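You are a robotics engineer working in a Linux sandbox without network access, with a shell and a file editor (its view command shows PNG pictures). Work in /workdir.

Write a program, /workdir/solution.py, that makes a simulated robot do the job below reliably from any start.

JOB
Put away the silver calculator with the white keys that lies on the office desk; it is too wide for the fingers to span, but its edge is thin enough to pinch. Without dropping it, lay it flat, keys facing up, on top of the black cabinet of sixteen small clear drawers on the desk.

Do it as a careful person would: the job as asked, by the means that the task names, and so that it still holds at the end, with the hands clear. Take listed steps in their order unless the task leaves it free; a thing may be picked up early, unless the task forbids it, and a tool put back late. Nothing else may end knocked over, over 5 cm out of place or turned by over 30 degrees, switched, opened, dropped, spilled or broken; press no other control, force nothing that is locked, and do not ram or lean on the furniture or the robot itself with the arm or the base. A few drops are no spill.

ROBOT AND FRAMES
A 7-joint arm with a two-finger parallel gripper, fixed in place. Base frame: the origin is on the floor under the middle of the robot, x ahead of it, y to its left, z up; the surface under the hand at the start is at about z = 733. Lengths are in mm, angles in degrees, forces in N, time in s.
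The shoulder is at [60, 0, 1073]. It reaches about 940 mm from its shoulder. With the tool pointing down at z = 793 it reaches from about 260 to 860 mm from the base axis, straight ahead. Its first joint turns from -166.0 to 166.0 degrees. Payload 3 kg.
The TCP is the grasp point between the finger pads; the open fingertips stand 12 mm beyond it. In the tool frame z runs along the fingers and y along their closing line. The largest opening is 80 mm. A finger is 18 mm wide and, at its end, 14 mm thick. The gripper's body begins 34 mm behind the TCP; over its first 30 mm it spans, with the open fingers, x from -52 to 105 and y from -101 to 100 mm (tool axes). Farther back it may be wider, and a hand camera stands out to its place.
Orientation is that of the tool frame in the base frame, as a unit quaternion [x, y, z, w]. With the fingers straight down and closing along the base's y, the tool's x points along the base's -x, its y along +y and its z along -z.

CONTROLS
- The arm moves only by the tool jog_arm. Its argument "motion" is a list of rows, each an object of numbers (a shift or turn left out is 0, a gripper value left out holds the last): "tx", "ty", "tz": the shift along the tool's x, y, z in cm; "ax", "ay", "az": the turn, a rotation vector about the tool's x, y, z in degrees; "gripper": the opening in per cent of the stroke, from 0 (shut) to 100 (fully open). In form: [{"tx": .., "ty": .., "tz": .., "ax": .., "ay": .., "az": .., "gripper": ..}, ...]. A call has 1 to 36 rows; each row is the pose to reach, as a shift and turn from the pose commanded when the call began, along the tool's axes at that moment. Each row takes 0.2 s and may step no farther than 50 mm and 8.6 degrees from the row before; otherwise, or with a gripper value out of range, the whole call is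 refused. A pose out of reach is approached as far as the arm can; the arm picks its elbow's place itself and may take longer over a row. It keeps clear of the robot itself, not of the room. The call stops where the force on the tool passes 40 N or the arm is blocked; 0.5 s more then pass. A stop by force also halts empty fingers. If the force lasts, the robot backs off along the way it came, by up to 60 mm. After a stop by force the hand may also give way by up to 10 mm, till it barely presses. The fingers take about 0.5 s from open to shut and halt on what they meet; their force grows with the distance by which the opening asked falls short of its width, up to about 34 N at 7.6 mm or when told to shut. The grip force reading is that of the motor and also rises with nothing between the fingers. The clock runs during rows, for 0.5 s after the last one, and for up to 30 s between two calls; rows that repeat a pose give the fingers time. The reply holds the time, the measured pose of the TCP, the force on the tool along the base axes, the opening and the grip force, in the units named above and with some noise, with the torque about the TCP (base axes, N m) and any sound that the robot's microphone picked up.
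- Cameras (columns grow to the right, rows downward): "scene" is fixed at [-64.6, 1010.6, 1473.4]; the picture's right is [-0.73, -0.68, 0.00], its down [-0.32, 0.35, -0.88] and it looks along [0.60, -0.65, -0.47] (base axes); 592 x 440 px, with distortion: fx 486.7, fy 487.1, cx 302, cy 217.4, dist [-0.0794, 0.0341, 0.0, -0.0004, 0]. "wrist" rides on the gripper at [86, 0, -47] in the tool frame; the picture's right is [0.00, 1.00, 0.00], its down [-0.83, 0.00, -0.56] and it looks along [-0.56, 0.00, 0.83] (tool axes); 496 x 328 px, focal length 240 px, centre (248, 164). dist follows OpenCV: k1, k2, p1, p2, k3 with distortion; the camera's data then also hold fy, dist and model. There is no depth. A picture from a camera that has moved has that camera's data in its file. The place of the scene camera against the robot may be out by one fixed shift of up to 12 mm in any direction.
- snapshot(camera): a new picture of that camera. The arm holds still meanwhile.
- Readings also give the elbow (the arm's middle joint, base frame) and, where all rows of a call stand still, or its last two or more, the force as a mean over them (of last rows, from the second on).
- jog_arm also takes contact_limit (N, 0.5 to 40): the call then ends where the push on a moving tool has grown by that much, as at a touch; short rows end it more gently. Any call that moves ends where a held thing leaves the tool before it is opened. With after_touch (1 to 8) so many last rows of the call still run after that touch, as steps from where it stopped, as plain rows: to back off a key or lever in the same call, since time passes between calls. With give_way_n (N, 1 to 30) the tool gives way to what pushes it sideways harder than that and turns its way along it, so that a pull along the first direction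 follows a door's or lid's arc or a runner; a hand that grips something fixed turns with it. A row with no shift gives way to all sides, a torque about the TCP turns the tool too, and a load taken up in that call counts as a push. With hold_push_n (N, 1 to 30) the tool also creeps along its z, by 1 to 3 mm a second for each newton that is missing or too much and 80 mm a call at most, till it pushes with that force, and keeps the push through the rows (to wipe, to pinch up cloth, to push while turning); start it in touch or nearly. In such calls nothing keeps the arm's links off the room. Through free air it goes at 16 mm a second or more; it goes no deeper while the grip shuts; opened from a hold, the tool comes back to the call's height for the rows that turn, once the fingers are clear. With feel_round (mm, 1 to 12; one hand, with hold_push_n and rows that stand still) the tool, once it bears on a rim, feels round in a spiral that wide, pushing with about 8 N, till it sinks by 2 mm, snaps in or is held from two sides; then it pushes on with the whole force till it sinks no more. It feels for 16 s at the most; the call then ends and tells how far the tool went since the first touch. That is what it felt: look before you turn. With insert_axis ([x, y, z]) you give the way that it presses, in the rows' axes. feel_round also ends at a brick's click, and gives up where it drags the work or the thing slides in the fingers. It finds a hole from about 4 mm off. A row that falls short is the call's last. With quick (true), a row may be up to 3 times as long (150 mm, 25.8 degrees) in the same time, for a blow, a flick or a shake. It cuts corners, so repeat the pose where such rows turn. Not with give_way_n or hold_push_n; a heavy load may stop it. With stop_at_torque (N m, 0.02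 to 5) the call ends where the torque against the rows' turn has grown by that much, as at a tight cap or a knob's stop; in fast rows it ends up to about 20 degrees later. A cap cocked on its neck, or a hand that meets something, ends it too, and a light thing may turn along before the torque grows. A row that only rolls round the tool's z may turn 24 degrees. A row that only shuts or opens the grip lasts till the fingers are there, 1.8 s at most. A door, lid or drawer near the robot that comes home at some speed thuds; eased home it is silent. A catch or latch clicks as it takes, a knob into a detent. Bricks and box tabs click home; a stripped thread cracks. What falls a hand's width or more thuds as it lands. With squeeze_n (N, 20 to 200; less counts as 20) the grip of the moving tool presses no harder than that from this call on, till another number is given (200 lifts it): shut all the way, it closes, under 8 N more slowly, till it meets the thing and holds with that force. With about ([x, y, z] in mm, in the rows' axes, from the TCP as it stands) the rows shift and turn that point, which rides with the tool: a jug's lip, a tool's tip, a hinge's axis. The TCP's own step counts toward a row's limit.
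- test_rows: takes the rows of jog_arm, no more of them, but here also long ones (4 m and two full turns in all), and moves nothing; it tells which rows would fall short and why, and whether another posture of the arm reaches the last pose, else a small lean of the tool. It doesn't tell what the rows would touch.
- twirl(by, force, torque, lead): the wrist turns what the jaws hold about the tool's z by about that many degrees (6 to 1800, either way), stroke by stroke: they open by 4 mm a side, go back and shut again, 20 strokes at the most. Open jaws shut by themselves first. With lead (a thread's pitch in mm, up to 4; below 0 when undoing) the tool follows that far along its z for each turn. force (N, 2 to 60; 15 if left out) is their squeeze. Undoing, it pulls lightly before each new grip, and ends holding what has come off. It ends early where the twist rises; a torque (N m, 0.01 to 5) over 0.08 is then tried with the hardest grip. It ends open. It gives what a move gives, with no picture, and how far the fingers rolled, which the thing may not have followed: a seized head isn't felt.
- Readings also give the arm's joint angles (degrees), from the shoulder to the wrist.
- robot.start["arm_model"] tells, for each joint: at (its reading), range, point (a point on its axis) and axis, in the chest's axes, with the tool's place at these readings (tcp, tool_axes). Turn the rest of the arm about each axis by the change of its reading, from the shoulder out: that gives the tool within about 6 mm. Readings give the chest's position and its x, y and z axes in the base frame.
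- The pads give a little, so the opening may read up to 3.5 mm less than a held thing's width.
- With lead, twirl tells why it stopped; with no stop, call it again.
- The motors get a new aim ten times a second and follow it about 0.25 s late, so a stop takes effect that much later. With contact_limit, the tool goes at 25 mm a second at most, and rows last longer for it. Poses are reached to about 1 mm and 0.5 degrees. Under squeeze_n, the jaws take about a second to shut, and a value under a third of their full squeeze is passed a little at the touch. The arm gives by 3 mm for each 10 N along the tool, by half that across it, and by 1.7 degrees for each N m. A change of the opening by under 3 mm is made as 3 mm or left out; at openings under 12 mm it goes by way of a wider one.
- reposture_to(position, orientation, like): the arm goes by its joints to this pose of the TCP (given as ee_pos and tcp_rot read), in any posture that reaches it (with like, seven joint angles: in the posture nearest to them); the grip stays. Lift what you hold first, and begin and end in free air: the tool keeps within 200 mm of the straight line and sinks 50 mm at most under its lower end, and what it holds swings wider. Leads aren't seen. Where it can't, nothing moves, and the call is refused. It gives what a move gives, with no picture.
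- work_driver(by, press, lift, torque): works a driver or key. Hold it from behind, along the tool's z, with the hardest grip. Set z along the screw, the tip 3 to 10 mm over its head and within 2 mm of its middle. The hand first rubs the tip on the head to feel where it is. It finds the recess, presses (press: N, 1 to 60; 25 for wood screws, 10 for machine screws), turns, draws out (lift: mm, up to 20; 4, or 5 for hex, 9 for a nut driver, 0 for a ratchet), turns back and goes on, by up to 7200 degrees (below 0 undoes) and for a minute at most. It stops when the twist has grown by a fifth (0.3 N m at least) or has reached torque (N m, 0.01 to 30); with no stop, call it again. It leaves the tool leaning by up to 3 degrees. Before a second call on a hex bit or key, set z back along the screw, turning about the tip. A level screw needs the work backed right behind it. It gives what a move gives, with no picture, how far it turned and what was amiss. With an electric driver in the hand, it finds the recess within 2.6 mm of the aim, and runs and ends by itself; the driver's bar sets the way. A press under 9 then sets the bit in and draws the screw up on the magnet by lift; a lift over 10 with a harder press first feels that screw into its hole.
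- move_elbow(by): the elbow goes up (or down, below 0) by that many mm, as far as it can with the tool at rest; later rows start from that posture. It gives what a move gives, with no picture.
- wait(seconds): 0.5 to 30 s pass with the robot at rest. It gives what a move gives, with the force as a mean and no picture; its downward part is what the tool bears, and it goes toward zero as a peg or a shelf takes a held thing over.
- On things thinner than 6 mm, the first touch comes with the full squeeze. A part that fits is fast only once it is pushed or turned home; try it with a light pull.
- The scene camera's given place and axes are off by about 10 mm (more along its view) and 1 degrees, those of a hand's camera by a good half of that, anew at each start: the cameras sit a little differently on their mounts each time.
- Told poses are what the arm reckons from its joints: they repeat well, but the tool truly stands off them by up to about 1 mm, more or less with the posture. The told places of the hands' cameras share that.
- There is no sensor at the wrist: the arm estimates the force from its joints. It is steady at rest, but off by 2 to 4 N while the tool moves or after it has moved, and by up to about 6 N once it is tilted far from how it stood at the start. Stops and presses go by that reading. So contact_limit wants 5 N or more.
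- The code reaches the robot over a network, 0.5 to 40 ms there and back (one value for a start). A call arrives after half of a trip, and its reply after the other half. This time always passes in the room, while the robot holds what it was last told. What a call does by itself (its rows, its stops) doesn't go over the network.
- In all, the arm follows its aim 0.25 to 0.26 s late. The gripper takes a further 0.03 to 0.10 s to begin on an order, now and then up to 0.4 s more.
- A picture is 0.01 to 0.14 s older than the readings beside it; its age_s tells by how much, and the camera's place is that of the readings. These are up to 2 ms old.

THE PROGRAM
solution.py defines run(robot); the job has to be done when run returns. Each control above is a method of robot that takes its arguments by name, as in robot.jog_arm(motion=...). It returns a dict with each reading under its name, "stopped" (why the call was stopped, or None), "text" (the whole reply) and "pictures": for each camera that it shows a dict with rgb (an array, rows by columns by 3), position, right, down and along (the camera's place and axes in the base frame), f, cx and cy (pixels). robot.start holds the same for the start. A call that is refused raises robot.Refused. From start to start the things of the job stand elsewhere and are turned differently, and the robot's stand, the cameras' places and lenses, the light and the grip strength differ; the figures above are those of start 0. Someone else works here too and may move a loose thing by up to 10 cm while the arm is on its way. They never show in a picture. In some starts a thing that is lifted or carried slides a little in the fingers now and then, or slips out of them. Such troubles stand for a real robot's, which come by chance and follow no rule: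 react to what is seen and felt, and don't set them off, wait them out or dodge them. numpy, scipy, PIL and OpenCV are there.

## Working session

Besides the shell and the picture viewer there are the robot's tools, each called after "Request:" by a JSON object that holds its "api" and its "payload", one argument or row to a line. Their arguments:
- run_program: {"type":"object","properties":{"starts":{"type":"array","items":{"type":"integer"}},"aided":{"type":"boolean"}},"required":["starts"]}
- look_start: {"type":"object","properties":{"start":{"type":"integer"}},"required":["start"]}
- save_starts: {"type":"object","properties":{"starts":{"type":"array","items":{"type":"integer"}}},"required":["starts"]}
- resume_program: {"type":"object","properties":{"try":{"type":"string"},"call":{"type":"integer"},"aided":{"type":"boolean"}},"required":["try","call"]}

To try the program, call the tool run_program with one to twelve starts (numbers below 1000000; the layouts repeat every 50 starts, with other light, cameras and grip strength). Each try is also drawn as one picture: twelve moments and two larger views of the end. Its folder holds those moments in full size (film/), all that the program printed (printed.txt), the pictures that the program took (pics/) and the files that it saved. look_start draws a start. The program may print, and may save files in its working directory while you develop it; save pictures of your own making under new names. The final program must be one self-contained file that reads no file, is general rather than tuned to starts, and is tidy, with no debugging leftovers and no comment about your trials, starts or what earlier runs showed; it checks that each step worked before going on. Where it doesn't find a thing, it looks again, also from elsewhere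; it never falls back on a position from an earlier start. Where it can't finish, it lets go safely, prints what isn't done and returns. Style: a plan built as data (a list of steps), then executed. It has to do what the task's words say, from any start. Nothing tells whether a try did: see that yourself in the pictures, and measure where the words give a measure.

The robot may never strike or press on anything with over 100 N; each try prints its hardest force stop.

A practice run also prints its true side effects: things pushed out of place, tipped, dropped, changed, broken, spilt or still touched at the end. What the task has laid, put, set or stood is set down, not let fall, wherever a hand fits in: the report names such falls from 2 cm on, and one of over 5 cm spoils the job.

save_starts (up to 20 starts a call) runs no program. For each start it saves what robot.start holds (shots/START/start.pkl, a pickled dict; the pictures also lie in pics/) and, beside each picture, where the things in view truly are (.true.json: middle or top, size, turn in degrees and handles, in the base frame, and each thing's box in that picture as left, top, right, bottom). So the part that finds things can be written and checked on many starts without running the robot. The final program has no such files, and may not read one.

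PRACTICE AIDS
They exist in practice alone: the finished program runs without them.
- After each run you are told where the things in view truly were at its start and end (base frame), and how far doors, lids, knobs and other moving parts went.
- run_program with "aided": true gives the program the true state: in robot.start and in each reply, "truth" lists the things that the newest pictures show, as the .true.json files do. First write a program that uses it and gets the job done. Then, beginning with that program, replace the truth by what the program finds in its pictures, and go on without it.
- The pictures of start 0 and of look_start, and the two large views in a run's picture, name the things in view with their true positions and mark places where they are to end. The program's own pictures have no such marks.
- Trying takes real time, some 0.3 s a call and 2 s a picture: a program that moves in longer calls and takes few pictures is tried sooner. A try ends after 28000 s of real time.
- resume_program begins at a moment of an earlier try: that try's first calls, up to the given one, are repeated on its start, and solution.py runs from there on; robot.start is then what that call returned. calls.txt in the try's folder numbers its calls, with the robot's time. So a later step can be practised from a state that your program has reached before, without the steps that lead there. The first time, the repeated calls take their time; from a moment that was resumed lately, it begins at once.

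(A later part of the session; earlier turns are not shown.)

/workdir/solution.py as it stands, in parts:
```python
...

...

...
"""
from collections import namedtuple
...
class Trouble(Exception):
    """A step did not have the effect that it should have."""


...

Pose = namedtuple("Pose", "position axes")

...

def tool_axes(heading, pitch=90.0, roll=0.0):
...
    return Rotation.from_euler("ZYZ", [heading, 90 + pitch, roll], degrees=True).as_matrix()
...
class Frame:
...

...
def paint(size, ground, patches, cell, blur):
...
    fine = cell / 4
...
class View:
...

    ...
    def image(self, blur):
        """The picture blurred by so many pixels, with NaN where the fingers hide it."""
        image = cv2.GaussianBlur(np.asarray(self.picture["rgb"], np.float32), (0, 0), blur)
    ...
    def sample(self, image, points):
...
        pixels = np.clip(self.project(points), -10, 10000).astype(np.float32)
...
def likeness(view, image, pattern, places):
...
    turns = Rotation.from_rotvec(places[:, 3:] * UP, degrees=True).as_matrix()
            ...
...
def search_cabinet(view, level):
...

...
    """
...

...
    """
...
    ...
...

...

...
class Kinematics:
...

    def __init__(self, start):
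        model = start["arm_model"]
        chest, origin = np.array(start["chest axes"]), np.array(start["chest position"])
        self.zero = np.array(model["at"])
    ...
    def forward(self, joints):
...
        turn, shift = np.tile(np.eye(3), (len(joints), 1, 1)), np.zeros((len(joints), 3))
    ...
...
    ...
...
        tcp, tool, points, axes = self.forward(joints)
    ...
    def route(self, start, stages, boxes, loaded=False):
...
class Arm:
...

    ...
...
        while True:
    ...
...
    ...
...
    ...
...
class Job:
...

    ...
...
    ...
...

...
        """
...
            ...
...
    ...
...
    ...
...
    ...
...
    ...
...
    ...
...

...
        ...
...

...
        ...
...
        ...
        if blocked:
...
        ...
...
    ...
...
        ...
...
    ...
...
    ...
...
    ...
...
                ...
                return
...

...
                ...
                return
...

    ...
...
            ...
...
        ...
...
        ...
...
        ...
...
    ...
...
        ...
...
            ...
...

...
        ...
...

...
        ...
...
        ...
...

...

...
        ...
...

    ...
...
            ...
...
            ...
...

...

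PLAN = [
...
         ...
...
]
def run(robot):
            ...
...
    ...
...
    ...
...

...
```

```bash
cd /workdir; cat > dev/main.py <<'E'
"""Lay the calculator flat, keys up, on top of the cabinet of small drawers.

The calculator is too wide for the fingers. It is therefore slid to a free edge of the desk,
pushed a little over it and pinched there with a level hand. On the cabinet the same is done in
reverse: it is set down across the front edge and then pushed fully onto the top.

Lengths are in mm, angles in degrees, forces in N. PLAN, at the end, lists the steps.
"""
from collections import namedtuple
from itertools import product

import cv2
import numpy as np
from scipy.optimize import least_squares
from scipy.spatial.transform import Rotation

CALC_WIDTH, CALC_LENGTH, CALC_THICKNESS = 100.0, 145.0, 18.0
CAB_WIDTH, CAB_DEPTH, CAB_HEIGHT = 400.0, 160.0, 300.0
ROUGH_DESK_LEVEL = 733.0    # only seeds the first search; the true level is measured

STROKE = 80.0               # widest opening of the fingers
FINGERTIP = 12.0            # how far the fingertips stand beyond the TCP
FINGER_HALF_WIDTH = 9.0
BALANCE = 16.0              # an overhanging calculator keeps its middle this far inside the edge
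PINCH_REACH = 36.0          # from the TCP to the middle of the pinched calculator
STAGING = 70.0              # the calculator is lined up with its middle this far inside the edge
MIN_LIKENESS = 0.6          # least correlation at which a pattern counts as seen
MAX_SETBACKS = 8

UP = np.array([0.0, 0.0, 1.0])
FAR = 3000.0


class Trouble(Exception):
    """A step did not have the effect that it should have."""


# ---------------------------------------------------------------------------------- geometry

Pose = namedtuple("Pose", "position axes")


def direction(heading):
    return np.array([np.cos(np.radians(heading)), np.sin(np.radians(heading)), 0.0])


def bearing(vector):
    return np.degrees(np.arctan2(vector[1], vector[0]))


def wrap(angle, period=360.0):
    return (angle + period / 2) % period - period / 2


def tool_axes(heading, pitch=90.0, roll=0.0):
    """Fingers `pitch` below level; the camera is under them at roll 0, over them at 180."""
    return Rotation.from_euler("ZYZ", [heading, 90 + pitch, roll], degrees=True).as_matrix()


def shifted(pose, shift):
    return Pose(pose.position + shift, pose.axes)


class Frame:
    """An upright frame. A thing's origin is under its middle; an edge's y points inward."""

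    def __init__(self, origin, yaw):
        self.origin = np.array(origin, float)
        self.yaw = float(yaw)
        self.axes = np.column_stack([direction(yaw), direction(yaw + 90), UP])
        self.inward = self.axes[:, 1]

    def to_base(self, points):
        return np.asarray(points, float) @ self.axes.T + self.origin

    def to_local(self, points):
        return (np.asarray(points, float) - self.origin) @ self.axes

    def at(self, x, y, z=0.0, turn=0.0):
        return Frame(self.to_base([x, y, z]), self.yaw + turn)


def corners(calculator):
    return calculator.to_base([(x * CALC_WIDTH, y * CALC_LENGTH, 0)
                               for x, y in product((-0.5, 0.5), repeat=2)])


# ------------------------------------------------------------------------------------ vision

# `sketch` is a flat picture for searching; `points` and `colours` serve the fine fit, in which
# `detail` is the size of the finest feature.
Pattern = namedtuple("Pattern", "sketch points colours detail")
Match = namedtuple("Match", "score frame")
SKETCH_CELL = 5.0


def paint(size, ground, patches, cell, blur):
    """Draw (x, y, width, length, colour) patches; gives every cell's x, y and colour."""
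    fine = cell / 4
    xs, ys = (fine * (np.arange(n) - (n - 1) / 2) for n in 4 * np.round(np.divide(size, cell)))
    image = np.full((len(ys), len(xs), 3), ground, np.float32)
    for x, y, width, length, colour in patches:
        image[np.ix_(np.abs(ys - y) < length / 2, np.abs(xs - x) < width / 2)] = colour
    layers = [*np.meshgrid(xs, ys), cv2.GaussianBlur(image, (0, 0), blur / fine)]
    return [cv2.resize(a, None, fx=0.25, fy=0.25, interpolation=cv2.INTER_AREA) for a in layers]


def calculator_pattern():
    """The calculator's sloping face, with the display toward +y."""
    wood, silver, white, grey, ink = 80, 212, 232, 155, 40
    green, red, blue = (195, 210, 165), (190, 55, 40), (55, 95, 165)
    keys = list(product((-32.7, -10.9, 10.9, 32.7), (11.8, -5.3, -22.5, -39.9, -57.2)))
    patches = [(0, 0, CALC_WIDTH, CALC_LENGTH, silver), (22.3, 62, 34, 7.7, ink),
               (-22, 62.6, 30, 3, grey), (0, 42.7, 76, 20, green), (5.2, 42.3, 3.6, 14, ink)]
    for x in (17, 28.4):
        patches += [(x, 42.3, 9.4, 13.8, ink), (x, 42.3, 4.2, 10, green)]
    for x, y in keys:
        patches += [(x, y, 16, 12, white), (x, y, 4, 5, grey)]
    patches += [(-32.6, 12, 17, 12.4, red), (10.6, -57.4, 17, 13, blue)]
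    x, y, colours = paint((88, 136), wood, patches, 2, 1.2)
    points = np.dstack([x, y, 15.6 + 0.056 * y + 1.3 * (y < 24)])
    sketch = paint((190, 190), wood, patches, SKETCH_CELL, 2)[2].min(2)
    return Pattern(sketch, points.reshape(-1, 3), colours.reshape(-1, 3), 1.2)


def cabinet_pattern():
    """The cabinet's front, which faces -y: four by four pale drawers in a black frame."""
    black, pale = 30, 110
    drawers = [(96.2 * i, 73 * j + 0.5, 89, 65, pale)
               for i, j in product((-1.5, -0.5, 0.5, 1.5), repeat=2)]
    size = (CAB_WIDTH - 4, CAB_HEIGHT - 4)
    x, z, colours = paint(size, black, drawers, 4, 2.5)
    points = np.dstack([x, np.full_like(x, -CAB_DEPTH / 2), z + CAB_HEIGHT / 2])
    sketch = paint(size, black, drawers, SKETCH_CELL, 3)[2].min(2)
    return Pattern(sketch, points.reshape(-1, 3)[::2], colours.reshape(-1, 3)[::2], 2.5)


CALCULATOR, CABINET = calculator_pattern(), cabinet_pattern()


class View:
    """A picture and its camera. `mount` corrects the camera's told place (shift, then turn)."""

    def __init__(self, picture, mount=np.zeros(6), fingers=()):
        self.picture, self.fingers = picture, fingers
        told = np.column_stack([picture["right"], picture["down"], picture["along"]])
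        self.position = picture["position"] + told @ mount[:3]
        self.axes = told @ Rotation.from_rotvec(mount[3:], degrees=True).as_matrix()

    def remounted(self, mount):
        return View(self.picture, mount, self.fingers)

    def project(self, points):
        lens = self.picture
        local = (points - self.position) @ self.axes
        x, y = (local[..., k] / np.maximum(local[..., 2], 1) for k in (0, 1))
        k1, k2, p1, p2, k3 = lens.get("dist", np.zeros(5))
        r2 = np.minimum(x * x + y * y, 1.5)
        gain = 1 + r2 * (k1 + r2 * (k2 + r2 * k3)) + 2 * (p1 * y + p2 * x)
        return np.stack([lens["f"] * (x * gain + p2 * r2) + lens["cx"],
                         lens.get("fy", lens["f"]) * (y * gain + p1 * r2) + lens["cy"]], -1)

    def image(self, blur):
        """The picture blurred by so many pixels, with NaN where the fingers hide it."""
        image = cv2.GaussianBlur(np.asarray(self.picture["rgb"], np.float32), (0, 0), blur)
        for finger in self.fingers:
            outline = cv2.convexHull(self.project(finger).astype(np.int32))
            cv2.fillConvexPoly(image, outline, [np.nan] * 3)
        return image

    def sample(self, image, points):
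        """The colours at a grid of points in space; NaN where they are out of sight."""
        pixels = np.clip(self.project(points), -10, 10000).astype(np.float32)
        return cv2.remap(image, pixels, None, cv2.INTER_LINEAR, borderValue=[np.nan] * 3)


def likeness(view, image, pattern, places):
    """Correlation of the picture with the pattern put at each of the (x, y, z, yaw) places."""
    turns = Rotation.from_rotvec(places[:, 3:] * UP, degrees=True).as_matrix()
    seen = view.sample(image, pattern.points @ turns.transpose(0, 2, 1) + places[:, None, :3])
    shown = np.isfinite(seen[..., :1])
    count = np.maximum(shown.sum(1, keepdims=True, dtype=np.float32), 1)
    a, b = ((c - c.sum(1, keepdims=True) / count) * shown
            for c in (np.where(shown, seen, 0), pattern.colours * shown))
    ab, aa, bb = (np.einsum("nij,nij->n", u, v) for u, v in ((a, b), (a, a), (b, b)))
    return ab / np.sqrt(aa * bb + 1) * np.minimum(1, shown.mean((1, 2)) / 0.2)


def align(view, pattern, guess, free_height=False, scales=(2, 1, 0.5, 0.25, 0.12)):
    """Shift and turn a guessed frame, in ever finer steps, till the pattern fits best."""
    ray = guess.to_base(pattern.points.mean(0)) - view.position
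    distance = np.linalg.norm(ray)
    ways = [(pattern.detail, 0, 0, 0), (0, pattern.detail, 0, 0), (0, 0, 0, 1)]
    if free_height:
        ways.append((*(3 * pattern.detail * ray / distance), 0))
    moves = np.array(list(product((0, -1, 1), repeat=len(ways)))) @ np.array(ways)
    place = np.r_[guess.origin, guess.yaw]
    for scale in scales:
        image = view.image(view.picture["f"] / distance * pattern.detail * max(0.8, 0.6 * scale))
        for _ in range(8):
            scores = likeness(view, image, pattern, place + scale * moves)
            if scores.argmax() == 0:
                break
            place = place + scale * moves[scores.argmax()]
    return Match(scores.max(), Frame(place[:3], place[3]))


def best_of(matches):
    return max(matches, key=lambda match: match.score)


def search_calculator(view, centre, radius, free_height=False):
    """The best match of the calculator within `radius` of `centre`, lying at its level."""
    size = len(CALCULATOR.sketch)
    middle = (size - 1) / 2
    ticks = np.arange(-radius, radius + size * SKETCH_CELL, SKETCH_CELL) - middle * SKETCH_CELL
    x, y = np.meshgrid(ticks, ticks)
    plan = view.sample(view.image(1), centre + np.dstack([x, y, np.full_like(x, CALC_THICKNESS)]))
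    plan = np.nan_to_num(plan.min(2), nan=np.median(view.picture["rgb"]))
    plan += np.random.default_rng(0).normal(0, 20, plan.shape)    # drowns faint look-alikes
    yaws, maps = np.arange(0.0, 180.0, 6.0), []
    for yaw in yaws:
        turn = cv2.getRotationMatrix2D((middle, middle), -yaw, 1)
        sketch = cv2.warpAffine(CALCULATOR.sketch, turn, (size, size),
                                borderMode=cv2.BORDER_REPLICATE)
        maps.append(cv2.matchTemplate(plan, sketch, cv2.TM_CCOEFF_NORMED))
    peaks, peak_yaws = np.max(maps, 0), yaws[np.argmax(maps, 0)]
    matches = []
    for _ in range(6):
        _, _, _, (column, row) = cv2.minMaxLoc(peaks)
        cv2.circle(peaks, (column, row), 4, -1, -1)
        origin = centre + [column * SKETCH_CELL - radius, row * SKETCH_CELL - radius, 0]
        for flip in (0, 180):
            guess = Frame(origin, peak_yaws[row, column] + flip)
            matches.append(align(view, CALCULATOR, guess, scales=(4, 2)))
    return align(view, CALCULATOR, best_of(matches).frame, free_height)


def search_cabinet(view, level):
    """The best match of the cabinet's front among the upright planes that face the camera."""
    def lines(grey):
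        filled = np.log(np.nan_to_num(grey, nan=64) + 10)
        return (filled - cv2.GaussianBlur(filled, (0, 0), 3.5)) * np.isfinite(grey)

    sketch, image = lines(CABINET.sketch), view.image(0.8)
    half_height, half_width = (np.array(sketch.shape) - 1) * SKETCH_CELL / 2
    x, z = np.meshgrid(np.arange(-800, 800, SKETCH_CELL),
                       np.arange(-25, CAB_HEIGHT + 30, SKETCH_CELL))
    foot, ahead = np.r_[view.position[:2], level], bearing(view.axes[:, 2])
    matches = []
    for facing, distance in product(ahead + np.arange(-85, 86, 5), np.geomspace(220, 900, 33)):
        plane = Frame(foot + distance * direction(facing), facing - 90)
        front = lines(view.sample(image, plane.to_base(np.dstack([x, 0 * x, z]))).mean(2))
        scores = cv2.matchTemplate(np.clip(front, -0.2, 0.2), sketch, cv2.TM_CCOEFF)
        _, score, _, (column, row) = cv2.minMaxLoc(scores)
        matches.append(Match(score, plane.at(x[0, column] + half_width, CAB_DEPTH / 2,
                                             z[row, 0] + half_height - CAB_HEIGHT / 2)))
    return align(view, CABINET, best_of(matches).frame, free_height=True)


def fit_mount(views, frames):
    """The hand camera's mount error that makes several sightings of the calculator agree.

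    Gives the mount, the calculator's frame and the largest disagreement left, in pixels.
    """
    marks = np.array([(x, y, CALC_THICKNESS) for x in (-25, 25) for y in (-50, 50)])
    leeway = np.array([20, 20, 20, 2.5, 2.5, 2.5])
    state = np.r_[np.zeros(6), frames[-1].origin, frames[-1].yaw]

    def misfit(trial, pixels):
        points = Frame(trial[6:9], trial[9]).to_base(marks)
        errors = np.array([view.remounted(trial[:6]).project(points) for view in views]) - pixels
        return np.r_[errors.ravel(), trial[:6] / leeway]

    for _ in range(3):
        pixels = []
        for view, frame in zip(views, frames):
            view = view.remounted(state[:6])
            pixels.append(view.project(align(view, CALCULATOR, frame, True).frame.to_base(marks)))
        fit = least_squares(misfit, state, args=(np.array(pixels),))
        state, frames = fit.x, [Frame(fit.x[6:9], fit.x[9])] * len(views)
    return state[:6], frames[0], np.abs(fit.fun).max()


def trace_edge(views, inside, half_length):
    """Scan outward from the frame `inside` to the first straight border that all views show.

    Only a border at the desk's own level lies at the same place in views from different spots.
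    """
    along, out = np.arange(-half_length, half_length, 4.0), np.arange(500.0)
    y, x = np.meshgrid(-out, along)
    strips = [np.log(view.sample(view.image(0.7), inside.to_base(np.dstack([x, y, 0 * x]))) + 10)
              for view in views]

    def contrast(width):
        steps = np.array([np.roll(s, width, 1) - np.roll(s, -width, 1) for s in strips])
        steps[:, :, :width] = steps[:, :, -width:] = 0
        return np.nan_to_num(np.linalg.norm(steps, axis=3))

    borders = np.flatnonzero(np.median(contrast(4), 1).min(0) > 0.2)
    if not len(borders):
        raise Trouble("an edge of the desk is not to be seen")
    near = contrast(2)[:, :, borders[0]:borders[0] + 14]
    clear = near.max(2) > 0.1
    xs, ys = np.broadcast_to(along, clear.shape)[clear], -out[borders[0] + near.argmax(2)][clear]
    offset, slope = least_squares(lambda line: line[0] + line[1] * xs - ys,
                                  [np.median(ys), 0], loss="cauchy").x
    return inside.at(0, offset, turn=np.degrees(slope))


# ------------------------------------------------------------------------------ arm postures

Box = namedtuple("Box", "frame low high")
Option = namedtuple("Option", "pose cost", defaults=[0.0])
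Route = namedtuple("Route", "cost choices postures")

BASE = Frame([0, 0, 0], 0)
STAND = [Box(BASE, (-210, -140, 0), (180, 230, 740)),      # the robot's plate
         Box(BASE, (-205, 120, 0), (-140, 195, FAR))]      # the mast on it

# Balls (x, y, z, radius) in the tool frame that cover the hand, its fingers and its load.
HAND_BALLS = [(0, y, -68, 36) for y in (-70, -35, 0, 35, 70)] + [
    (88, 0, -58, 26), (-45, 0, -78, 30), (0, 0, -125, 50), (0, 0, -175, 52), (0, 0, -220, 55)]
FINGER_BALLS = [(0, y, -2, 14) for y in (-42, 0, 42)]
LOAD_BALLS = [(x, 0, PINCH_REACH + z, 10) for x in (-65, 0, 65) for z in (-42, 0, 42)]


class Kinematics:
    """The arm's geometry; every method works on many postures at once."""

    def __init__(self, start):
        model = start["arm_model"]
        chest, origin = np.array(start["chest axes"]), np.array(start["chest position"])
        self.zero = np.array(model["at"])
        self.low, self.high = np.array(model["range"]).T
        self.points = np.array(model["point"]) @ chest + origin
        self.axes = np.array(model["axis"]) @ chest
        self.tcp = np.array(model["tcp"]) @ chest + origin
        self.tool = (np.array(model["tool_axes"]) @ chest).T
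        self.shoulder = self.points[0]

    def forward(self, joints):
        """The TCP, the tool's axes and each joint's point and axis."""
        turn, shift = np.tile(np.eye(3), (len(joints), 1, 1)), np.zeros((len(joints), 3))
        points, axes = [], []
        for point, axis, angle in zip(self.points, self.axes, np.radians(joints - self.zero).T):
            points.append(turn @ point + shift)
            axes.append(turn @ axis)
            turn = turn @ Rotation.from_rotvec(angle[:, None] * axis).as_matrix()
            shift = points[-1] - turn @ point
        return turn @ self.tcp + shift, turn @ self.tool, np.stack(points, 1), np.stack(axes, 1)

    def solve(self, poses):
        """Differing postures that reach one of the poses, and which pose each reaches."""
        which = np.repeat(np.arange(len(poses)), max(20, 150 // len(poses)))
        positions, tools = (np.array(part)[which] for part in zip(*poses))
        joints = np.random.default_rng(0).uniform(self.low, self.high, (len(which), 7))
        joints[:, 1:4] = joints[:, 1:4] * 0.5 + [25, 0, 55]    # seeds lean forward, elbow up
        joints[:, 0] = bearing((positions - self.shoulder).T) - 0.7 * joints[:, 2]
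        for _ in range(30):
            tcp, tool, points, axes = self.forward(joints)
            turn = Rotation.from_matrix(tools @ tool.transpose(0, 2, 1)).as_rotvec()
            error = np.hstack([(positions - tcp) / 300, turn])
            rates = np.concatenate([np.cross(axes, tcp[:, None] - points) / 300, axes], 2)
            damped = rates.transpose(0, 2, 1) @ rates + 1e-3 * np.eye(6)
            step = np.degrees(rates @ np.linalg.solve(damped, error[..., None]))[..., 0]
            step /= np.maximum(1, np.abs(step).max(1, keepdims=True) / 25)
            joints = np.clip(joints + step, self.low + 6, self.high - 6)
        good = np.linalg.norm(error, axis=1) < 0.003
        _, distinct = np.unique(np.c_[which, joints // 8][good], axis=0, return_index=True)
        return joints[good][distinct], which[good][distinct]

    def strain(self, joints, boxes, loaded):
        """Cost of nearness to obstacles and joint limits and of a tilted load; inf at a touch."""
        tcp, tool, points, axes = self.forward(joints)
        elbow, wrist = points[:, 3], points[:, 4]
        links = [self.shoulder + 220 * axes[:, 2]]
        links += [elbow + offset * axes[:, 3] for offset in (-45, 45)]
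        links += [wrist - offset * axes[:, 4] for offset in (100, 200, 300, 380)]
        links += [wrist + offset * axes[:, 5] for offset in (-45, 45)]
        balls = np.array(HAND_BALLS + (LOAD_BALLS if loaded else FINGER_BALLS))
        hand = tcp[:, None] + balls[:, :3] @ tool.transpose(0, 2, 1)
        centres = np.concatenate([np.stack(links, 1), hand], 1)
        radii = np.r_[np.full(len(links), 70), balls[:, 3]]
        off_trunk = np.maximum(hand - self.shoulder, [-FAR, -FAR, 0])
        gaps = [np.linalg.norm(off_trunk, axis=2) - balls[:, 3] - 80]
        for box in boxes:
            local = box.frame.to_local(centres)
            gaps.append(np.linalg.norm(local - np.clip(local, box.low, box.high), axis=2) - radii)
        gap = np.hstack(gaps).min(1)
        margin = np.minimum(joints - self.low, self.high - joints).min(1)
        tilt = np.degrees(np.arccos(np.minimum(1, np.abs(tool[:, 2, 1])))) * loaded
        cost = 0.1 * np.maximum(0, 45 - gap) ** 2 + 0.2 * np.maximum(0, 30 - margin) ** 2
        return np.where(gap > 2, cost + 0.03 * tilt ** 2, np.inf)

    def route(self, start, stages, boxes, loaded=False):
        """The easiest chain of postures from `start` (or anywhere) through one option a stage."""
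        routes = [Route(0.0, [], [])]
        ends = None if start is None else np.array([start], float)
        for options in stages:
            joints, which = self.solve([option.pose for option in options])
            if not len(joints):
                return Route(np.inf, [], [])
            own = self.strain(joints, boxes, loaded) + [options[k].cost for k in which]
            keep = np.argsort(own)[:100]
            joints, which = joints[keep], which[keep]
            costs = np.array([[route.cost] for route in routes]) + own[keep]
            if ends is not None:
                spans = joints[None] - ends[:, None]
                costs += np.linalg.norm(spans * [1, 1, 1, 1, 0.6, 0.6, 0.4], axis=2)
                tried = costs.argsort(0).argsort(0) < 8
                i, j = np.nonzero(tried)
                way = ends[i, None] + spans[i, j, None] * np.linspace(0, 1, 16)[1:-1, None]
                strains = self.strain(way.reshape(-1, 7), boxes, loaded)
                costs[tried] += strains.reshape(len(i), -1).mean(1)
                costs[~tried] = np.inf
            routes = [Route(costs[i, j], routes[i].choices + [which[j]],
                            routes[i].postures + [joints[j]])
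                      for j, i in enumerate(costs.argmin(0))]
            ends = joints
        return min(routes, key=lambda route: route.cost)


# ------------------------------------------------------------------------------------ the arm

class Arm:
    """Moves, grip and pictures, with poses in the base frame."""

    def __init__(self, robot):
        self.robot = robot
        self.reading = robot.start
        self.kinematics = Kinematics(robot.start)
        self.mount = np.zeros(6)
        camera = robot.start["pictures"]["wrist"]
        self.camera_place = (camera["position"] - self.pose.position) @ self.pose.axes
        self.camera_axis = camera["along"] @ self.pose.axes

    @property
    def pose(self):
        return Pose(np.array(self.reading["ee_pos"], float),
                    Rotation.from_quat(self.reading["tcp_rot"]).as_matrix())

    @property
    def holding(self):
        return 6 < self.reading["opening"] < CALC_THICKNESS + 6

    def jog(self, goal, step=25.0, turn=6.0, **options):
        """Go straight to a pose by rows of `step` mm; tells why it stopped short, if it did."""
        while True:
            position, axes = self.pose
            shift = (goal.position - position) @ axes
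            twist = Rotation.from_matrix(axes.T @ goal.axes).as_rotvec(degrees=True)
            count = int(max(np.linalg.norm(shift) / step, np.linalg.norm(twist) / turn)) + 1
            rows = np.linspace(0, np.r_[shift / 10, twist], count + 1)[1:37].tolist()
            motion = [dict(zip(("tx", "ty", "tz", "ax", "ay", "az"), row)) for row in rows]
            self.reading = self.robot.jog_arm(motion=motion, **options)
            if self.reading["stopped"] or count == len(rows):
                return self.reading["stopped"]

    def shift(self, offset, **options):
        return self.jog(shifted(self.pose, offset), **options)

    def grip(self, opening, step=STROKE):
        """Bring the fingers to an opening by rows of `step` mm."""
        change = abs(opening - self.reading["opening"])
        if change > 1:
            widths = np.linspace(self.reading["opening"], opening, int(change / step) + 2)[1:]
            rows = [{"gripper": float(np.clip(100 * width / STROKE, 0, 100))} for width in widths]
            self.reading = self.robot.jog_arm(motion=rows + rows[-1:] * 2)

    def follow(self, route, stages):
        """Take up a route's postures, as far as `stages` goes."""
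        if not np.isfinite(route.cost):
            raise Trouble("the arm has no free way there")
        for options, choice, posture in zip(stages, route.choices, route.postures):
            position, axes = options[choice].pose
            self.reading = self.robot.reposture_to(
                position=position.tolist(), like=posture.tolist(),
                orientation=Rotation.from_matrix(axes).as_quat().tolist())
            if self.reading["stopped"]:
                raise Trouble(self.reading["stopped"])

    def wrist_view(self):
        self.reading = self.robot.wait(seconds=0.5)
        position, axes = self.pose
        finger = np.array([(x, self.reading["opening"] / 2 + y, z) for x in (-13, 13)
                           for y, z in ((-2, 14), (17, 14), (-2, -34), (30, -34))])
        fingers = [position + (finger * [1, side, 1]) @ axes.T for side in (-1, 1)]
        return View(self.robot.snapshot(camera="wrist")["pictures"]["wrist"], self.mount, fingers)

    def scene_view(self):
        return View(self.robot.snapshot(camera="scene")["pictures"]["scene"])

    def camera_pose(self, target, heading, pitch, distance):
        """The tool pose in which the hand camera has `target` straight ahead at `distance`."""
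        axes = tool_axes(heading, pitch)
        return Pose(target - axes @ (self.camera_place + distance * self.camera_axis), axes)


# ------------------------------------------------------------------------------------ the job

def holding_pose(edge, roll, pitch=0.0):
    """The tool pose in which the pinched calculator rests across `edge`, on its far side."""
    axes = tool_axes(edge.yaw + 90, pitch, roll)
    far_side = edge.to_base([0, BALANCE + CALC_WIDTH / 2, 0])
    face_up = axes[:, 1] * np.sign(axes[2, 1])
    return Pose(far_side - (PINCH_REACH + CALC_WIDTH / 2) * axes[:, 2]
                + (CALC_THICKNESS / 2 + 1) * face_up, axes)


def pushing_pose(edge, y, pitch):
    """The tool pose, camera in front, in which the fingers' front stands at `y` of the edge."""
    sine, cosine = np.sin(np.radians(pitch)), np.cos(np.radians(pitch))
    front = FINGERTIP * cosine + FINGER_HALF_WIDTH * sine
    height = FINGERTIP * sine + FINGER_HALF_WIDTH * cosine + 4.5
    return Pose(edge.to_base([0, y - front, height]), tool_axes(edge.yaw + 90, pitch, 180))


class Job:
    """What is known of the room so far, and the steps that use and extend it."""

    def __init__(self, robot):
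        self.arm = Arm(robot)
        self.cabinet = None       # frame under the cabinet's middle, y toward the wall
        self.calculator = None    # frame under the calculator's middle, as last seen
        self.overview = None      # the view from above in which the calculator was found
        self.front = None         # the desk's front edge
        self.end = None           # the desk's end edge
        self.berth = None         # the place on one of these where the calculator is pinched
        self.roll = None          # the hand's roll for that pinch
        self.landing = None       # the place on the cabinet's edge and the pitch for setting down

    # ---- the room

    def obstacles(self):
        """Boxes that the arm keeps out of."""
        if self.cabinet is None:
            return STAND
        cabinet, x, y = self.cabinet, CAB_WIDTH / 2, CAB_DEPTH / 2
        front = cabinet.to_local(self.front.origin)[1] if self.front else -FAR
        end = cabinet.to_local(self.end.origin)[0] if self.end else FAR
        boxes = STAND + [
            Box(cabinet, (-FAR, front, -FAR), (end, FAR, 0)),              # desk
            Box(cabinet, (-x, -y, 0), (x, y, CAB_HEIGHT)),                 # cabinet
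            Box(cabinet, (-x, -y - 16, 0), (x, y, CAB_HEIGHT - 30)),       # its handles
            Box(cabinet, (-FAR, y, -FAR), (FAR, FAR, FAR)),                # wall
            Box(cabinet, (-FAR, -500, 0), (-x - 20, FAR, 30)),             # low things on the desk
            Box(cabinet, (-FAR, -420, 0), (-x - 20, FAR, 200)),            # tall things on the desk
            Box(cabinet, (x + 200, -y - 10, 0), (FAR, FAR, FAR)),          # things on the wall
            Box(cabinet, (x + 550, -660, -FAR), (FAR, FAR, FAR))]          # the next table
        if self.calculator and not self.arm.holding:
            half = np.array([CALC_WIDTH / 2, CALC_LENGTH / 2, CALC_THICKNESS])
            boxes.append(Box(self.calculator, -half, half))
        return boxes

    def azimuth(self, point):
        return bearing(point - self.arm.kinematics.shoulder)

    def on_desk(self):
        return self.cabinet.to_local(self.calculator.origin)[2] < CAB_HEIGHT / 2

    def well_on_top(self):
        reach = np.abs(self.cabinet.to_local(corners(self.calculator))).max(0)
        return not self.on_desk() and reach[0] < CAB_WIDTH / 2 and reach[1] < CAB_DEPTH / 2

    # ---- moving and looking

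    def travel(self, *plans, ahead=0):
        """Follow the easiest of several plans, each a list of stages of options.

        The last `ahead` stages are only planned for. Gives the plan's index and its choices.
        """
        arm = self.arm
        for detour in (False, True):
            full = [self.detour(plan[0][0].pose) + plan if detour else plan for plan in plans]
            routes = [arm.kinematics.route(arm.reading["joint angles"], stages,
                                           self.obstacles(), arm.holding) for stages in full]
            best = int(np.argmin([route.cost for route in routes]))
            if np.isfinite(routes[best].cost):
                break
        arm.follow(routes[best], full[best][:len(full[best]) - ahead])
        return best, routes[best].choices[-len(plans[best]):]

    def detour(self, goal):
        """Two stages that lead to `goal` through the freer air higher up and nearer the robot."""
        return [[Option(shifted(pose, rise * UP - back * direction(self.azimuth(pose.position))))
                 for rise in (60, 180) for back in (-80, 0, 120)] for pose in (self.arm.pose, goal)]

    def look_at(self, target, distance, heading=None, pitches=(110, 90, 124)):
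        """Take a picture of a point; the first of `pitches` is preferred."""
        heading = self.azimuth(target) if heading is None else heading
        self.travel([[Option(self.arm.camera_pose(target, heading + turn, pitch, distance),
                             2 * abs(turn) + 5 * abs(pitch - pitches[0]))
                      for turn in (0, -25, 25, -60, 60) for pitch in pitches]])
        return self.arm.wrist_view()

    def look_down(self, x, y):
        """Take a picture from high above the desk, at x, y of the cabinet's frame."""
        return self.look_at(self.cabinet.to_base([x, y, 460]), 0, pitches=(124, 112, 100))

    def look_on_top(self, x=0.0):
        """Take a picture of the cabinet's top from above its front edge."""
        position = self.cabinet.to_base([np.clip(x, -100, 100), -150, CAB_HEIGHT + 130])
        self.travel([[Option(Pose(position, tool_axes(self.cabinet.yaw + 90, pitch, 180)))
                      for pitch in (35, 45)]])
        return self.arm.wrist_view()

    def sighted(self, view, centre, radius):
        """Whether the view shows the calculator near `centre`; if so, its place is noted."""
        match = search_calculator(view, centre, radius, free_height=not self.arm.mount.any())
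        if match.score > MIN_LIKENESS:
            self.calculator = match.frame
        return match.score > MIN_LIKENESS

    def inspect(self, expected):
        """Look closely at the calculator on the desk."""
        if not self.sighted(self.look_at(expected, 260), expected, 150):
            raise Trouble("the calculator is not where it should be")

    def confirm_unmoved(self):
        """With the fingers in place, make sure that the calculator still lies as last seen."""
        match = align(self.arm.wrist_view(), CALCULATOR, self.calculator)
        moved = np.abs(corners(match.frame) - corners(self.calculator)).max()
        if match.score < MIN_LIKENESS or moved > 8:
            raise Trouble("the calculator has been moved")

    def push(self, goal, pitches):
        """Push the calculator with both fingers along `goal`'s y till its middle is at y = 0."""
        arm = self.arm
        line = goal.at(goal.to_local(self.calculator.origin)[0], 0)
        rear = line.to_local(corners(self.calculator))[:, 1].min()
        broadside = abs(wrap(self.calculator.yaw - goal.yaw - 90, 180)) < 45
        arm.grip(STROKE if broadside else 55)
        starts = [pushing_pose(line, rear - 10, pitch) for pitch in pitches]
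        _, (choice,) = self.travel([[Option(shifted(pose, 55 * UP), 30 * k)
                                     for k, pose in enumerate(starts)]])
        if arm.jog(starts[choice], step=5, contact_limit=10):
            raise Trouble("the fingers met something on their way down")
        self.confirm_unmoved()
        depth = CALC_WIDTH if broadside else CALC_LENGTH
        blocked = arm.jog(pushing_pose(line, -depth / 2, pitches[choice]), step=4, contact_limit=12)
        arm.shift(-8 * line.inward)
        if blocked:
            raise Trouble("the calculator does not slide freely")
        arm.shift(60 * UP)

    def drag(self, goal):
        """Slide the calculator to `goal`, either end first, with two fingertips off its keys."""
        arm = self.arm
        spot = [0, 34, CALC_THICKNESS + FINGERTIP]
        least = wrap(goal.yaw - self.calculator.yaw, 180)
        plans = []
        for turn, side in product((least, least - 180 * np.sign(least)), (-90, 90)):
            if abs(turn) < 115:
                way = np.linspace(np.r_[self.calculator.origin, 0], np.r_[goal.origin, turn], 3)
                frames = [Frame(point[:3], self.calculator.yaw + point[3]) for point in way]
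                plans.append([[Option(Pose(f.to_base(spot) + 30 * UP, tool_axes(f.yaw + side)))]
                              for f in frames])
        arm.grip(45)
        plan = plans[self.travel(*plans, ahead=2)[0]]
        start, end = (shifted(plan[k][0].pose, -30 * UP) for k in (0, -1))
        arm.jog(shifted(start, 5 * UP), step=8)
        touched = arm.jog(shifted(start, -6 * UP), step=1.2, contact_limit=5)
        self.confirm_unmoved()
        if not touched:
            raise Trouble("the fingers did not feel the calculator")
        end.position[2] = arm.pose.position[2]
        arm.jog(end, step=12, turn=4, hold_push_n=8)
        arm.shift(70 * UP)

    def let_go(self, edge, pitch):
        """Lower the held calculator across `edge`, ease it off the fingers and draw them back."""
        arm = self.arm
        goal = holding_pose(edge, self.roll, pitch)
        arm.jog(goal, step=3, contact_limit=7)
        if not arm.holding or arm.pose.position[2] - goal.position[2] > 10:
            raise Trouble("the calculator did not come down on the edge as it should")
        arm.grip(56, step=4)
        if pitch:
            arm.shift(-UP * max(0, CALC_WIDTH * np.tan(np.radians(pitch)) - 14), step=3)
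        arm.shift(-70 * edge.inward, step=8)
        self.calculator = edge.at(0, BALANCE, turn=90)

    def back_off(self):
        """After a setback, bring the hand into free air without dropping what it holds."""
        arm = self.arm
        fingers = arm.pose.axes[:, 2]
        if arm.holding:
            arm.shift(30 * UP, step=8)
        elif fingers[2] > -0.6:
            arm.grip(56)
            arm.shift(-60 * direction(bearing(fingers)), step=8)
        elif self.calculator and arm.pose.position[2] < self.calculator.origin[2] + 70:
            arm.shift(70 * UP, step=12)

    def give_up(self):
        """Leave things safe: a calculator still held goes back onto the desk."""
        if self.arm.holding:
            self.travel([[Option(shifted(holding_pose(self.berth, self.roll), 150 * UP))]])
            self.let_go(self.berth, 0)

    # ---- the steps

    def find_cabinet(self):
        """Look where the hand is; else pan about, first above where the scene camera points."""
        arm = self.arm

        def views():
            yield arm.wrist_view()
            hint = search_calculator(arm.scene_view(), ROUGH_DESK_LEVEL * UP, 900)
            spots = [hint.frame.origin] * bool(hint.score > MIN_LIKENESS) + [arm.pose.position]
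            for azimuth, turn in product(map(self.azimuth, spots), (0, -55, 55)):
                lookout = arm.kinematics.shoulder + 330 * direction(azimuth) + 190 * UP
                yield self.look_at(lookout, 0, azimuth + turn, pitches=(80,))

        for view in views():
            match = search_cabinet(view, ROUGH_DESK_LEVEL)
            if match.score > 0.75:
                self.cabinet = match.frame
                return
        raise Trouble("the cabinet is nowhere in sight")

    def find_calculator(self):
        """Look over the desk from several places, and on top of the cabinet."""
        for x, y in ((70, -420), (-60, -330), (160, -510)):
            self.overview = self.look_down(x, y)
            if self.sighted(self.overview, self.cabinet.to_base([x, y, 0]), 450):
                return
            if self.landing and self.sighted_on_top():
                return
        raise Trouble("the calculator is nowhere in sight")

    def sighted_on_top(self):
        view = self.look_on_top(self.cabinet.to_local(self.landing[0].origin)[0])
        return self.sighted(view, self.cabinet.origin + CAB_HEIGHT * UP, CAB_WIDTH / 2)

    def calibrate(self):
        """Views of the calculator from several sides give the camera's mount and the desk level."""
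        views, frames = [self.overview], [self.calculator]
        for turn, pitch in ((-65, 90), (0, 124), (65, 90)):
            target = frames[-1].origin
            views.append(self.look_at(target, 230, self.azimuth(target) + turn, (pitch, 105)))
            if not self.sighted(views[-1], target, 60):
                raise Trouble("the calculator is not where it was")
            frames.append(self.calculator)
        mount, frame, disagreement = fit_mount(views, frames)
        if disagreement > 1.5:
            raise Trouble("the views of the calculator disagree")
        self.arm.mount, self.calculator = mount, frame

    def measure_cabinet(self):
        level = self.calculator.origin[2]
        front = self.cabinet.to_base([0, -CAB_DEPTH / 2, 0.6 * CAB_HEIGHT])
        view = self.look_at(front, 380, self.cabinet.yaw + 90, pitches=(70, 80))
        rough = search_cabinet(view, level).frame
        match = align(view, CABINET, Frame([*rough.origin[:2], level], rough.yaw))
        if match.score < 0.75:
            raise Trouble("the cabinet's drawers are not seen clearly")
        self.cabinet = match.frame

    def measure_desk(self):
        views = [self.overview.remounted(self.arm.mount), self.look_down(160, -510)]
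        front = trace_edge(views, self.cabinet.at(40, -300), 150)
        front_y = self.cabinet.to_local(front.origin)[1]
        end = trace_edge(views, self.cabinet.at(CAB_WIDTH / 2 - 20, front_y + 200, turn=90), 180)
        if abs(wrap(end.yaw - front.yaw - 90)) > 1.5:
            raise Trouble("the edges found do not form the desk's corner")
        self.front = front.at(front.to_local(end.origin)[0], 0)
        self.end = end.at(end.to_local(self.front.origin)[0], 0)

    def choose_berth(self):
        """Pick the place on the desk's edges where a level hand has the most room."""
        places = [self.front.at(-gap, 0) for gap in (90, 150, 220, 290, 350)]
        places += [self.end.at(gap, 0) for gap in (85, 150, 220, 290)]
        candidates, costs = list(product(places, (90, -90))), []
        for place, roll in candidates:
            pinch = holding_pose(place, roll)
            stages = [[Option(shifted(pinch, shift))] for shift in (-45 * place.inward, 150 * UP)]
            boxes = [box for box in self.obstacles() if box.frame is not self.calculator]
            costs.append(self.arm.kinematics.route(None, stages, boxes).cost
                         + 0.05 * np.linalg.norm(place.origin - self.calculator.origin))
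        if not np.isfinite(min(costs)):
            raise Trouble("no edge of the desk can be reached with a level hand")
        self.berth, self.roll = candidates[np.argmin(costs)]

    def line_up(self):
        for _ in range(4):
            self.inspect(self.calculator.origin)
            x, y, _ = self.berth.to_local(self.calculator.origin)
            askew = wrap(self.calculator.yaw - self.berth.yaw - 90, 180)
            if abs(x) < 15 and BALANCE - 5 < y < STAGING + 25 and abs(askew) < 8:
                return
            goal = self.berth.at(0, STAGING, turn=90)
            self.drag(goal)
            self.calculator = goal
        raise Trouble("the calculator does not follow the fingers")

    def push_over_edge(self):
        def overhanging():
            y = self.berth.to_local(self.calculator.origin)[1]
            askew = wrap(self.calculator.yaw - self.berth.yaw - 90, 180)
            return y < BALANCE + 3 and abs(askew) < 8

        if not overhanging():
            goal = self.berth.at(0, BALANCE, turn=180)
            self.push(goal, pitches=(90, 75))
            self.inspect(goal.origin)
        if not overhanging():
            raise Trouble("the calculator does not overhang as it should")

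    def pinch(self):
        arm, berth = self.arm, self.berth
        x, y, _ = berth.to_local(self.calculator.origin)
        goal = holding_pose(berth.at(x, y - BALANCE), self.roll)
        arm.grip(64)
        self.travel([[Option(shifted(goal, 170 * UP - 20 * berth.inward))],
                     [Option(shifted(goal, -48 * berth.inward))]])
        if arm.jog(goal, step=4, contact_limit=10):
            raise Trouble("the fingers met something beside the desk")
        arm.grip(30, step=15)
        arm.grip(0, step=4)
        if not arm.holding:
            raise Trouble("the fingers closed on nothing")

    def lift(self):
        if self.arm.shift(150 * UP, step=10) or not self.arm.holding:
            raise Trouble("the calculator did not come along")

    def carry(self):
        cabinet = self.cabinet
        across = [Option(Pose(cabinet.to_base([x, -330, CAB_HEIGHT + 30]),
                              tool_axes(cabinet.yaw + 90 + turn, pitch, self.roll)))
                  for x, turn, pitch in product((0, 120), (-40, 0, 40, 70), (0, 25, 45))]
        landings = [(cabinet.at(x, -CAB_DEPTH / 2, CAB_HEIGHT), pitch)
                    for x, pitch in product((-80, 0, 80), (0, 10, 15, 20, 24))]
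        above = [Option(shifted(holding_pose(edge, self.roll, pitch), 35 * UP),
                        3 * pitch + 0.1 * abs(cabinet.to_local(edge.origin)[0]))
                 for edge, pitch in landings]
        self.landing = landings[len(landings) // 2]
        _, (_, choice) = self.travel([across, above])
        self.landing = landings[choice]
        if not self.arm.holding:
            raise Trouble("the calculator slipped out of the fingers")

    def set_down(self):
        self.let_go(*self.landing)

    def push_home(self):
        for _ in range(4):
            if not self.sighted_on_top():
                raise Trouble("the calculator is not on the cabinet")
            if self.well_on_top():
                return
            self.push(self.cabinet.at(0, -3, CAB_HEIGHT), pitches=(65, 55))
        raise Trouble("the calculator still juts out over the cabinet's top")


# A step runs if `needed` holds. If it fails, the plan is taken up again at the step `fallback`.
Step = namedtuple("Step", "name action fallback needed", defaults=[lambda job: True])

PLAN = [
    Step("find the cabinet", Job.find_cabinet, "find the cabinet"),
    Step("find the calculator", Job.find_calculator, "find the calculator"),
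    Step("calibrate the hand camera", Job.calibrate, "find the calculator",
         lambda job: not job.arm.mount.any()),
    Step("measure the cabinet", Job.measure_cabinet, "find the cabinet"),
    Step("measure the desk's edges", Job.measure_desk, "find the calculator"),
    Step("find the calculator again", Job.find_calculator, "find the calculator again",
         lambda job: job.berth and not job.arm.holding),
    Step("choose an edge of the desk", Job.choose_berth, "find the calculator",
         lambda job: not job.berth),
    Step("line the calculator up with the edge", Job.line_up, "find the calculator again",
         lambda job: job.on_desk() and not job.arm.holding),
    Step("push it part way over the edge", Job.push_over_edge, "find the calculator again",
         lambda job: job.on_desk() and not job.arm.holding),
    Step("pinch its overhanging side", Job.pinch, "find the calculator again",
         lambda job: job.on_desk() and not job.arm.holding),
    Step("lift it", Job.lift, "find the calculator again",
         lambda job: job.arm.holding and job.arm.pose.position[2] < job.berth.origin[2] + 120),
    Step("carry it to the cabinet", Job.carry, "find the calculator again",
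         lambda job: job.arm.holding),
    Step("set it down across the top's front edge", Job.set_down, "find the calculator again",
         lambda job: job.arm.holding),
    Step("push it fully onto the top", Job.push_home, "find the calculator again"),
]


def run(robot):
    job = Job(robot)
    names = [step.name for step in PLAN]
    index = setbacks = 0
    try:
        while index < len(PLAN):
            step = PLAN[index]
            try:
                if step.needed(job):
                    step.action(job)
                index += 1
            except (Trouble, robot.Refused) as trouble:
                print(f"Could not {step.name}: {trouble}")
                job.back_off()
                setbacks += 1
                if setbacks > MAX_SETBACKS:
                    job.give_up()
                    break
                index = names.index(step.fallback)
    except (Trouble, robot.Refused) as trouble:
        print(f"Could not withdraw: {trouble}")
    if index < len(PLAN):
        print("Not done: " + "; ".join(names[index:]))
    else:
        print("The calculator lies flat, keys up, on top of the cabinet.")
E
cat > dev/wrap.py <<'E'


# ======== development wrapper (logs only) ========
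import pickle, traceback
np.set_printoptions(suppress=True, precision=1, linewidth=200)
_run, _align, _fit = run, align, fit_mount
class Spy:
    def __init__(s, r):
        s.r=r; s.start=r.start; s.Refused=r.Refused; s.log=[]; s.step=''; s.last=r.start; s.f=open('log.txt','w')
        s.th={t['name']:t for t in r.start.get('truth',[])}; s.job=None
    def say(s,*a): print(*a,file=s.f,flush=True)
    def note(s,r):
        t={t['name']:t for t in r.get('truth',[])}; s.th.update(t); return t.get('calculator')
    def snapshot(s,camera):
        r=s.r.snapshot(camera=camera); c=s.note(r)
        s.log.append(dict(step=s.step,cam=camera,pic=r['pictures'][camera],calc=c,mount=s.job.arm.mount,rd={k:v for k,v in s.last.items() if k!='pictures'}))
        return r
    def __getattr__(s,n):
        def f(**k):
            try: r=getattr(s.r,n)(**k)
            except s.Refused as e: s.say('   REFUSED',n,e); raise
            s.last=r
            if n!='wait': s.say('     ',n,r['time'],r['ee_pos'],'F',r['wrist_force'],'op',r['opening'],r['finger_force'],'q',np.round(r['joint angles']).astype(int),(r['stopped'] or '')[:150],[l for l in r['text'].split('\n') if 'sound' in l or 'hear' in l] or '')
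            return r
        return f
def run(robot):
    global align, fit_mount
    s=Spy(robot)
    def align(view,pattern,guess,*a,**k):
        m=_align(view,pattern,guess,*a,**k)
        if 'scales' not in k and not s.step.startswith('calib'): s.say('    match','calc' if pattern is CALCULATOR else 'cab',f'{m.score:.2f}',m.frame.origin,round(wrap(m.frame.yaw),1))
        return m
    def fit_mount(*a):
        r=_fit(*a); s.say('  mount',np.round(r[0],2).tolist(),round(r[2],2)); return r
    def wrapped(step):
        def act(job):
            s.step=step.name; s.job=job; s.say('>',step.name)
            try: step.action(job)
            except Trouble as e: s.say('  TROUBLE',e); raise
            if 'calculator' in s.th and job.arm.holding: s.snapshot('wrist'); s.snapshot('scene')
            c=s.th.get('calculator'); k=s.th.get('spares cabinet top')
            if c and job.arm.holding:
                P=job.arm.pose; s.say('  inhand',(c['centre']-P.position)@P.axes,'yaw',round(wrap(c['yaw']-bearing(P.axes[:,2]),180)),'tilt',c['tilt'])
            elif c and job.calculator: s.say('  calc err',job.calculator.origin+10*UP-c['centre'],round(wrap(job.calculator.yaw-c['yaw']),1),'true in cab',job.cabinet.to_local(c['centre']),round(wrap(c['yaw']-job.cabinet.yaw)))
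            if k and step.name.endswith('the cabinet') and not job.arm.holding: s.say('  cab err',job.cabinet.to_local(k['top'])-300*UP,round(wrap(job.cabinet.yaw-k['yaw']),1))
            if 'edges' in step.name: s.say('  edges',job.cabinet.to_local(job.front.origin),job.cabinet.to_local(job.end.origin),round(wrap(job.front.yaw-job.cabinet.yaw),2),round(wrap(job.end.yaw-job.cabinet.yaw-90),2))
            if 'choose' in step.name: s.say('  berth',job.cabinet.to_local(job.berth.origin),job.roll,'shoulder',job.cabinet.to_local(job.arm.kinematics.shoulder))
        return step._replace(action=act)
    orig=list(PLAN); PLAN[:]=[wrapped(x) for x in orig]
    try: _run(s)
    except Exception: s.say(traceback.format_exc()); raise
    finally:
        PLAN[:]=orig; j=s.job
        pickle.dump(dict(log=s.log,cab=j.cabinet and (j.cabinet.origin,j.cabinet.yaw),th=s.th),open('snaps.pkl','wb'))
E
cat dev/main.py dev/wrap.py > solution.py; python3 -c "import solution"
```

```text
(no output)
```

Request:
{"api": "run_program", "payload": {
  "starts": [1,11],
  "aided": true
}}

```text
start 1: the program ran to its end; ended at 140 s after 92 calls; force stops 0; side effects: none; picture: runs/008_start1/film.png
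truly, at the start (base frame, mm): calculator middle [31.0, 388.0, 738.0], turned -64.0 degrees; spares cabinet top top [134.0, 880.0, 1028.0], turned -6.0 degrees
truly, at the end (base frame, mm): calculator middle [31.0, 388.0, 738.0], turned -64.0 degrees; spares cabinet top top [134.0, 880.0, 1028.0], turned -6.0 degrees
truly, parts that move: top third spares cabinet drawer slides from 0 (shut) to 125 (open) mm: 0 at the start, 0 to 0 on the way, 0 at the end; top right spares cabinet drawer slides from 0 (shut) to 125 (open) mm: 0 at the start, 0 to 0 on the way, 0 at the end; top second spares cabinet drawer slides from 0 (shut) to 125 (open) mm: 0 at the start, 0 to 0 on the way, 0 at the end; second third spares cabinet drawer slides from 0 (shut) to 125 (open) mm: 0 at the start, 0 to 0 on the way, 0 at the end; bill lamp switch turns from -25 (shut) to 25 (open) degrees: -25 at the start, -25 to -25 on the way, -25 at the end; second right spares cabinet drawer slides from 0 (shut) to 125 (open) mm: 0 at the start, 0 to 0 on the way, 0 at the end; second second spares cabinet drawer slides from 0 (shut) to 125 (open) mm: 0 at the start, 0 to 0 on the way, 0 at the end; top left spares cabinet drawer slides from 0 (shut) to 125 (open) mm: 0 at the start, 0 to 0 on the way, 0 at the end
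Could not measure the desk's edges: an edge of the desk is not to be seen
Could not measure the desk's edges: an edge of the desk is not to be seen
Could not measure the desk's edges: an edge of the desk is not to be seen
Could not measure the desk's edges: an edge of the desk is not to be seen
Could not measure the desk's edges: an edge of the desk is not to be seen
Could not measure the desk's edges: an edge of the desk is not to be seen
Could not measure the desk's edges: an edge of the desk is not to be seen
Could not measure the desk's edges: an edge of the desk is not to be seen
Could not measure the desk's edges: an edge of the desk is not to be seen
Not done: measure the desk's edges; find the calculator again; choose an edge of the desk; line the calculator up with the edge; push it part way over the edge; pinch its overhanging side; lift it; carry it to the cabinet; set it down across the top's front edge; push it fully onto the top

start 11: the program ran to its end; ended at 132 s after 81 calls; force stops 0; side effects: none; picture: runs/008_start11/film.png
truly, at the start (base frame, mm): calculator middle [118.0, 561.0, 731.0], turned -57.0 degrees; spares cabinet top top [519.0, 564.0, 1021.0], turned -84.0 degrees; fire extinguisher middle [581.0, 47.0, 1300.0], turned -84.0 degrees; top right spares cabinet drawer middle [528.0, 418.0, 969.0], slid to 0.0 (shut 0.0, open 125.0); top third spares cabinet drawer middle [518.0, 515.0, 969.0], slid to 0.0 (shut 0.0, open 125.0); spare knob middle [478.0, 511.0, 964.0], turned -108.0 degrees; second right spares cabinet drawer middle [528.0, 418.0, 896.0], slid to 0.0 (shut 0.0, open 125.0); second third spares cabinet drawer middle [518.0, 515.0, 896.0], slid to 0.0 (shut 0.0, open 125.0)
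truly, at the end (base frame, mm): calculator middle [518.0, 562.0, 1031.0], turned 6.0 degrees; spares cabinet top top [519.0, 564.0, 1021.0], turned -84.0 degrees; spare knob middle [478.0, 511.0, 964.0], turned -108.0 degrees; top third spares cabinet drawer middle [518.0, 515.0, 969.0], slid to 0.0 (shut 0.0, open 125.0); top second spares cabinet drawer middle [509.0, 611.0, 969.0], slid to 0.0 (shut 0.0, open 125.0); top right spares cabinet drawer middle [528.0, 418.0, 969.0], slid to 0.0 (shut 0.0, open 125.0); top left spares cabinet drawer middle [499.0, 708.0, 969.0], slid to 0.0 (shut 0.0, open 125.0); second third spares cabinet drawer middle [518.0, 515.0, 896.0], slid to 0.0 (shut 0.0, open 125.0); second second spares cabinet drawer middle [509.0, 611.0, 896.0], slid to 0.0 (shut 0.0, open 125.0); hose fitting middle [457.0, 703.0, 893.0], turned -23.0 degrees; second right spares cabinet drawer middle [528.0, 418.0, 896.0], slid to 0.0 (shut 0.0, open 125.0); second left spares cabinet drawer middle [499.0, 708.0, 896.0], slid to 0.0 (shut 0.0, open 125.0); star nozzle middle [468.0, 608.0, 814.0], turned -31.0 degrees; third third spares cabinet drawer middle [518.0, 515.0, 823.0], slid to 0.0 (shut 0.0, open 125.0); third second spares cabinet drawer middle [509.0, 611.0, 823.0], slid to 0.0 (shut 0.0, open 125.0); third right spares cabinet drawer middle [528.0, 418.0, 823.0], slid to 0.0 (shut 0.0, open 125.0)
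truly, parts that move: top right spares cabinet drawer slides from 0 (shut) to 125 (open) mm: 0 at the start, 0 to 0 on the way, 0 at the end; top third spares cabinet drawer slides from 0 (shut) to 125 (open) mm: 0 at the start, 0 to 0 on the way, 0 at the end; second right spares cabinet drawer slides from 0 (shut) to 125 (open) mm: 0 at the start, 0 to 0 on the way, 0 at the end; second third spares cabinet drawer slides from 0 (shut) to 125 (open) mm: 0 at the start, 0 to 0 on the way, 0 at the end; bill lamp switch turns from -25 (shut) to 25 (open) degrees: -25 at the start, -25 to -25 on the way, -25 at the end; top second spares cabinet drawer slides from 0 (shut) to 125 (open) mm: 0 at the start, 0 to 0 on the way, 0 at the end; second second spares cabinet drawer slides from 0 (shut) to 125 (open) mm: 0 at the start, 0 to 0 on the way, 0 at the end; top left spares cabinet drawer slides from 0 (shut) to 125 (open) mm: 0 at the start, 0 to 0 on the way, 0 at the end
The calculator lies flat, keys up, on top of the cabinet.
```

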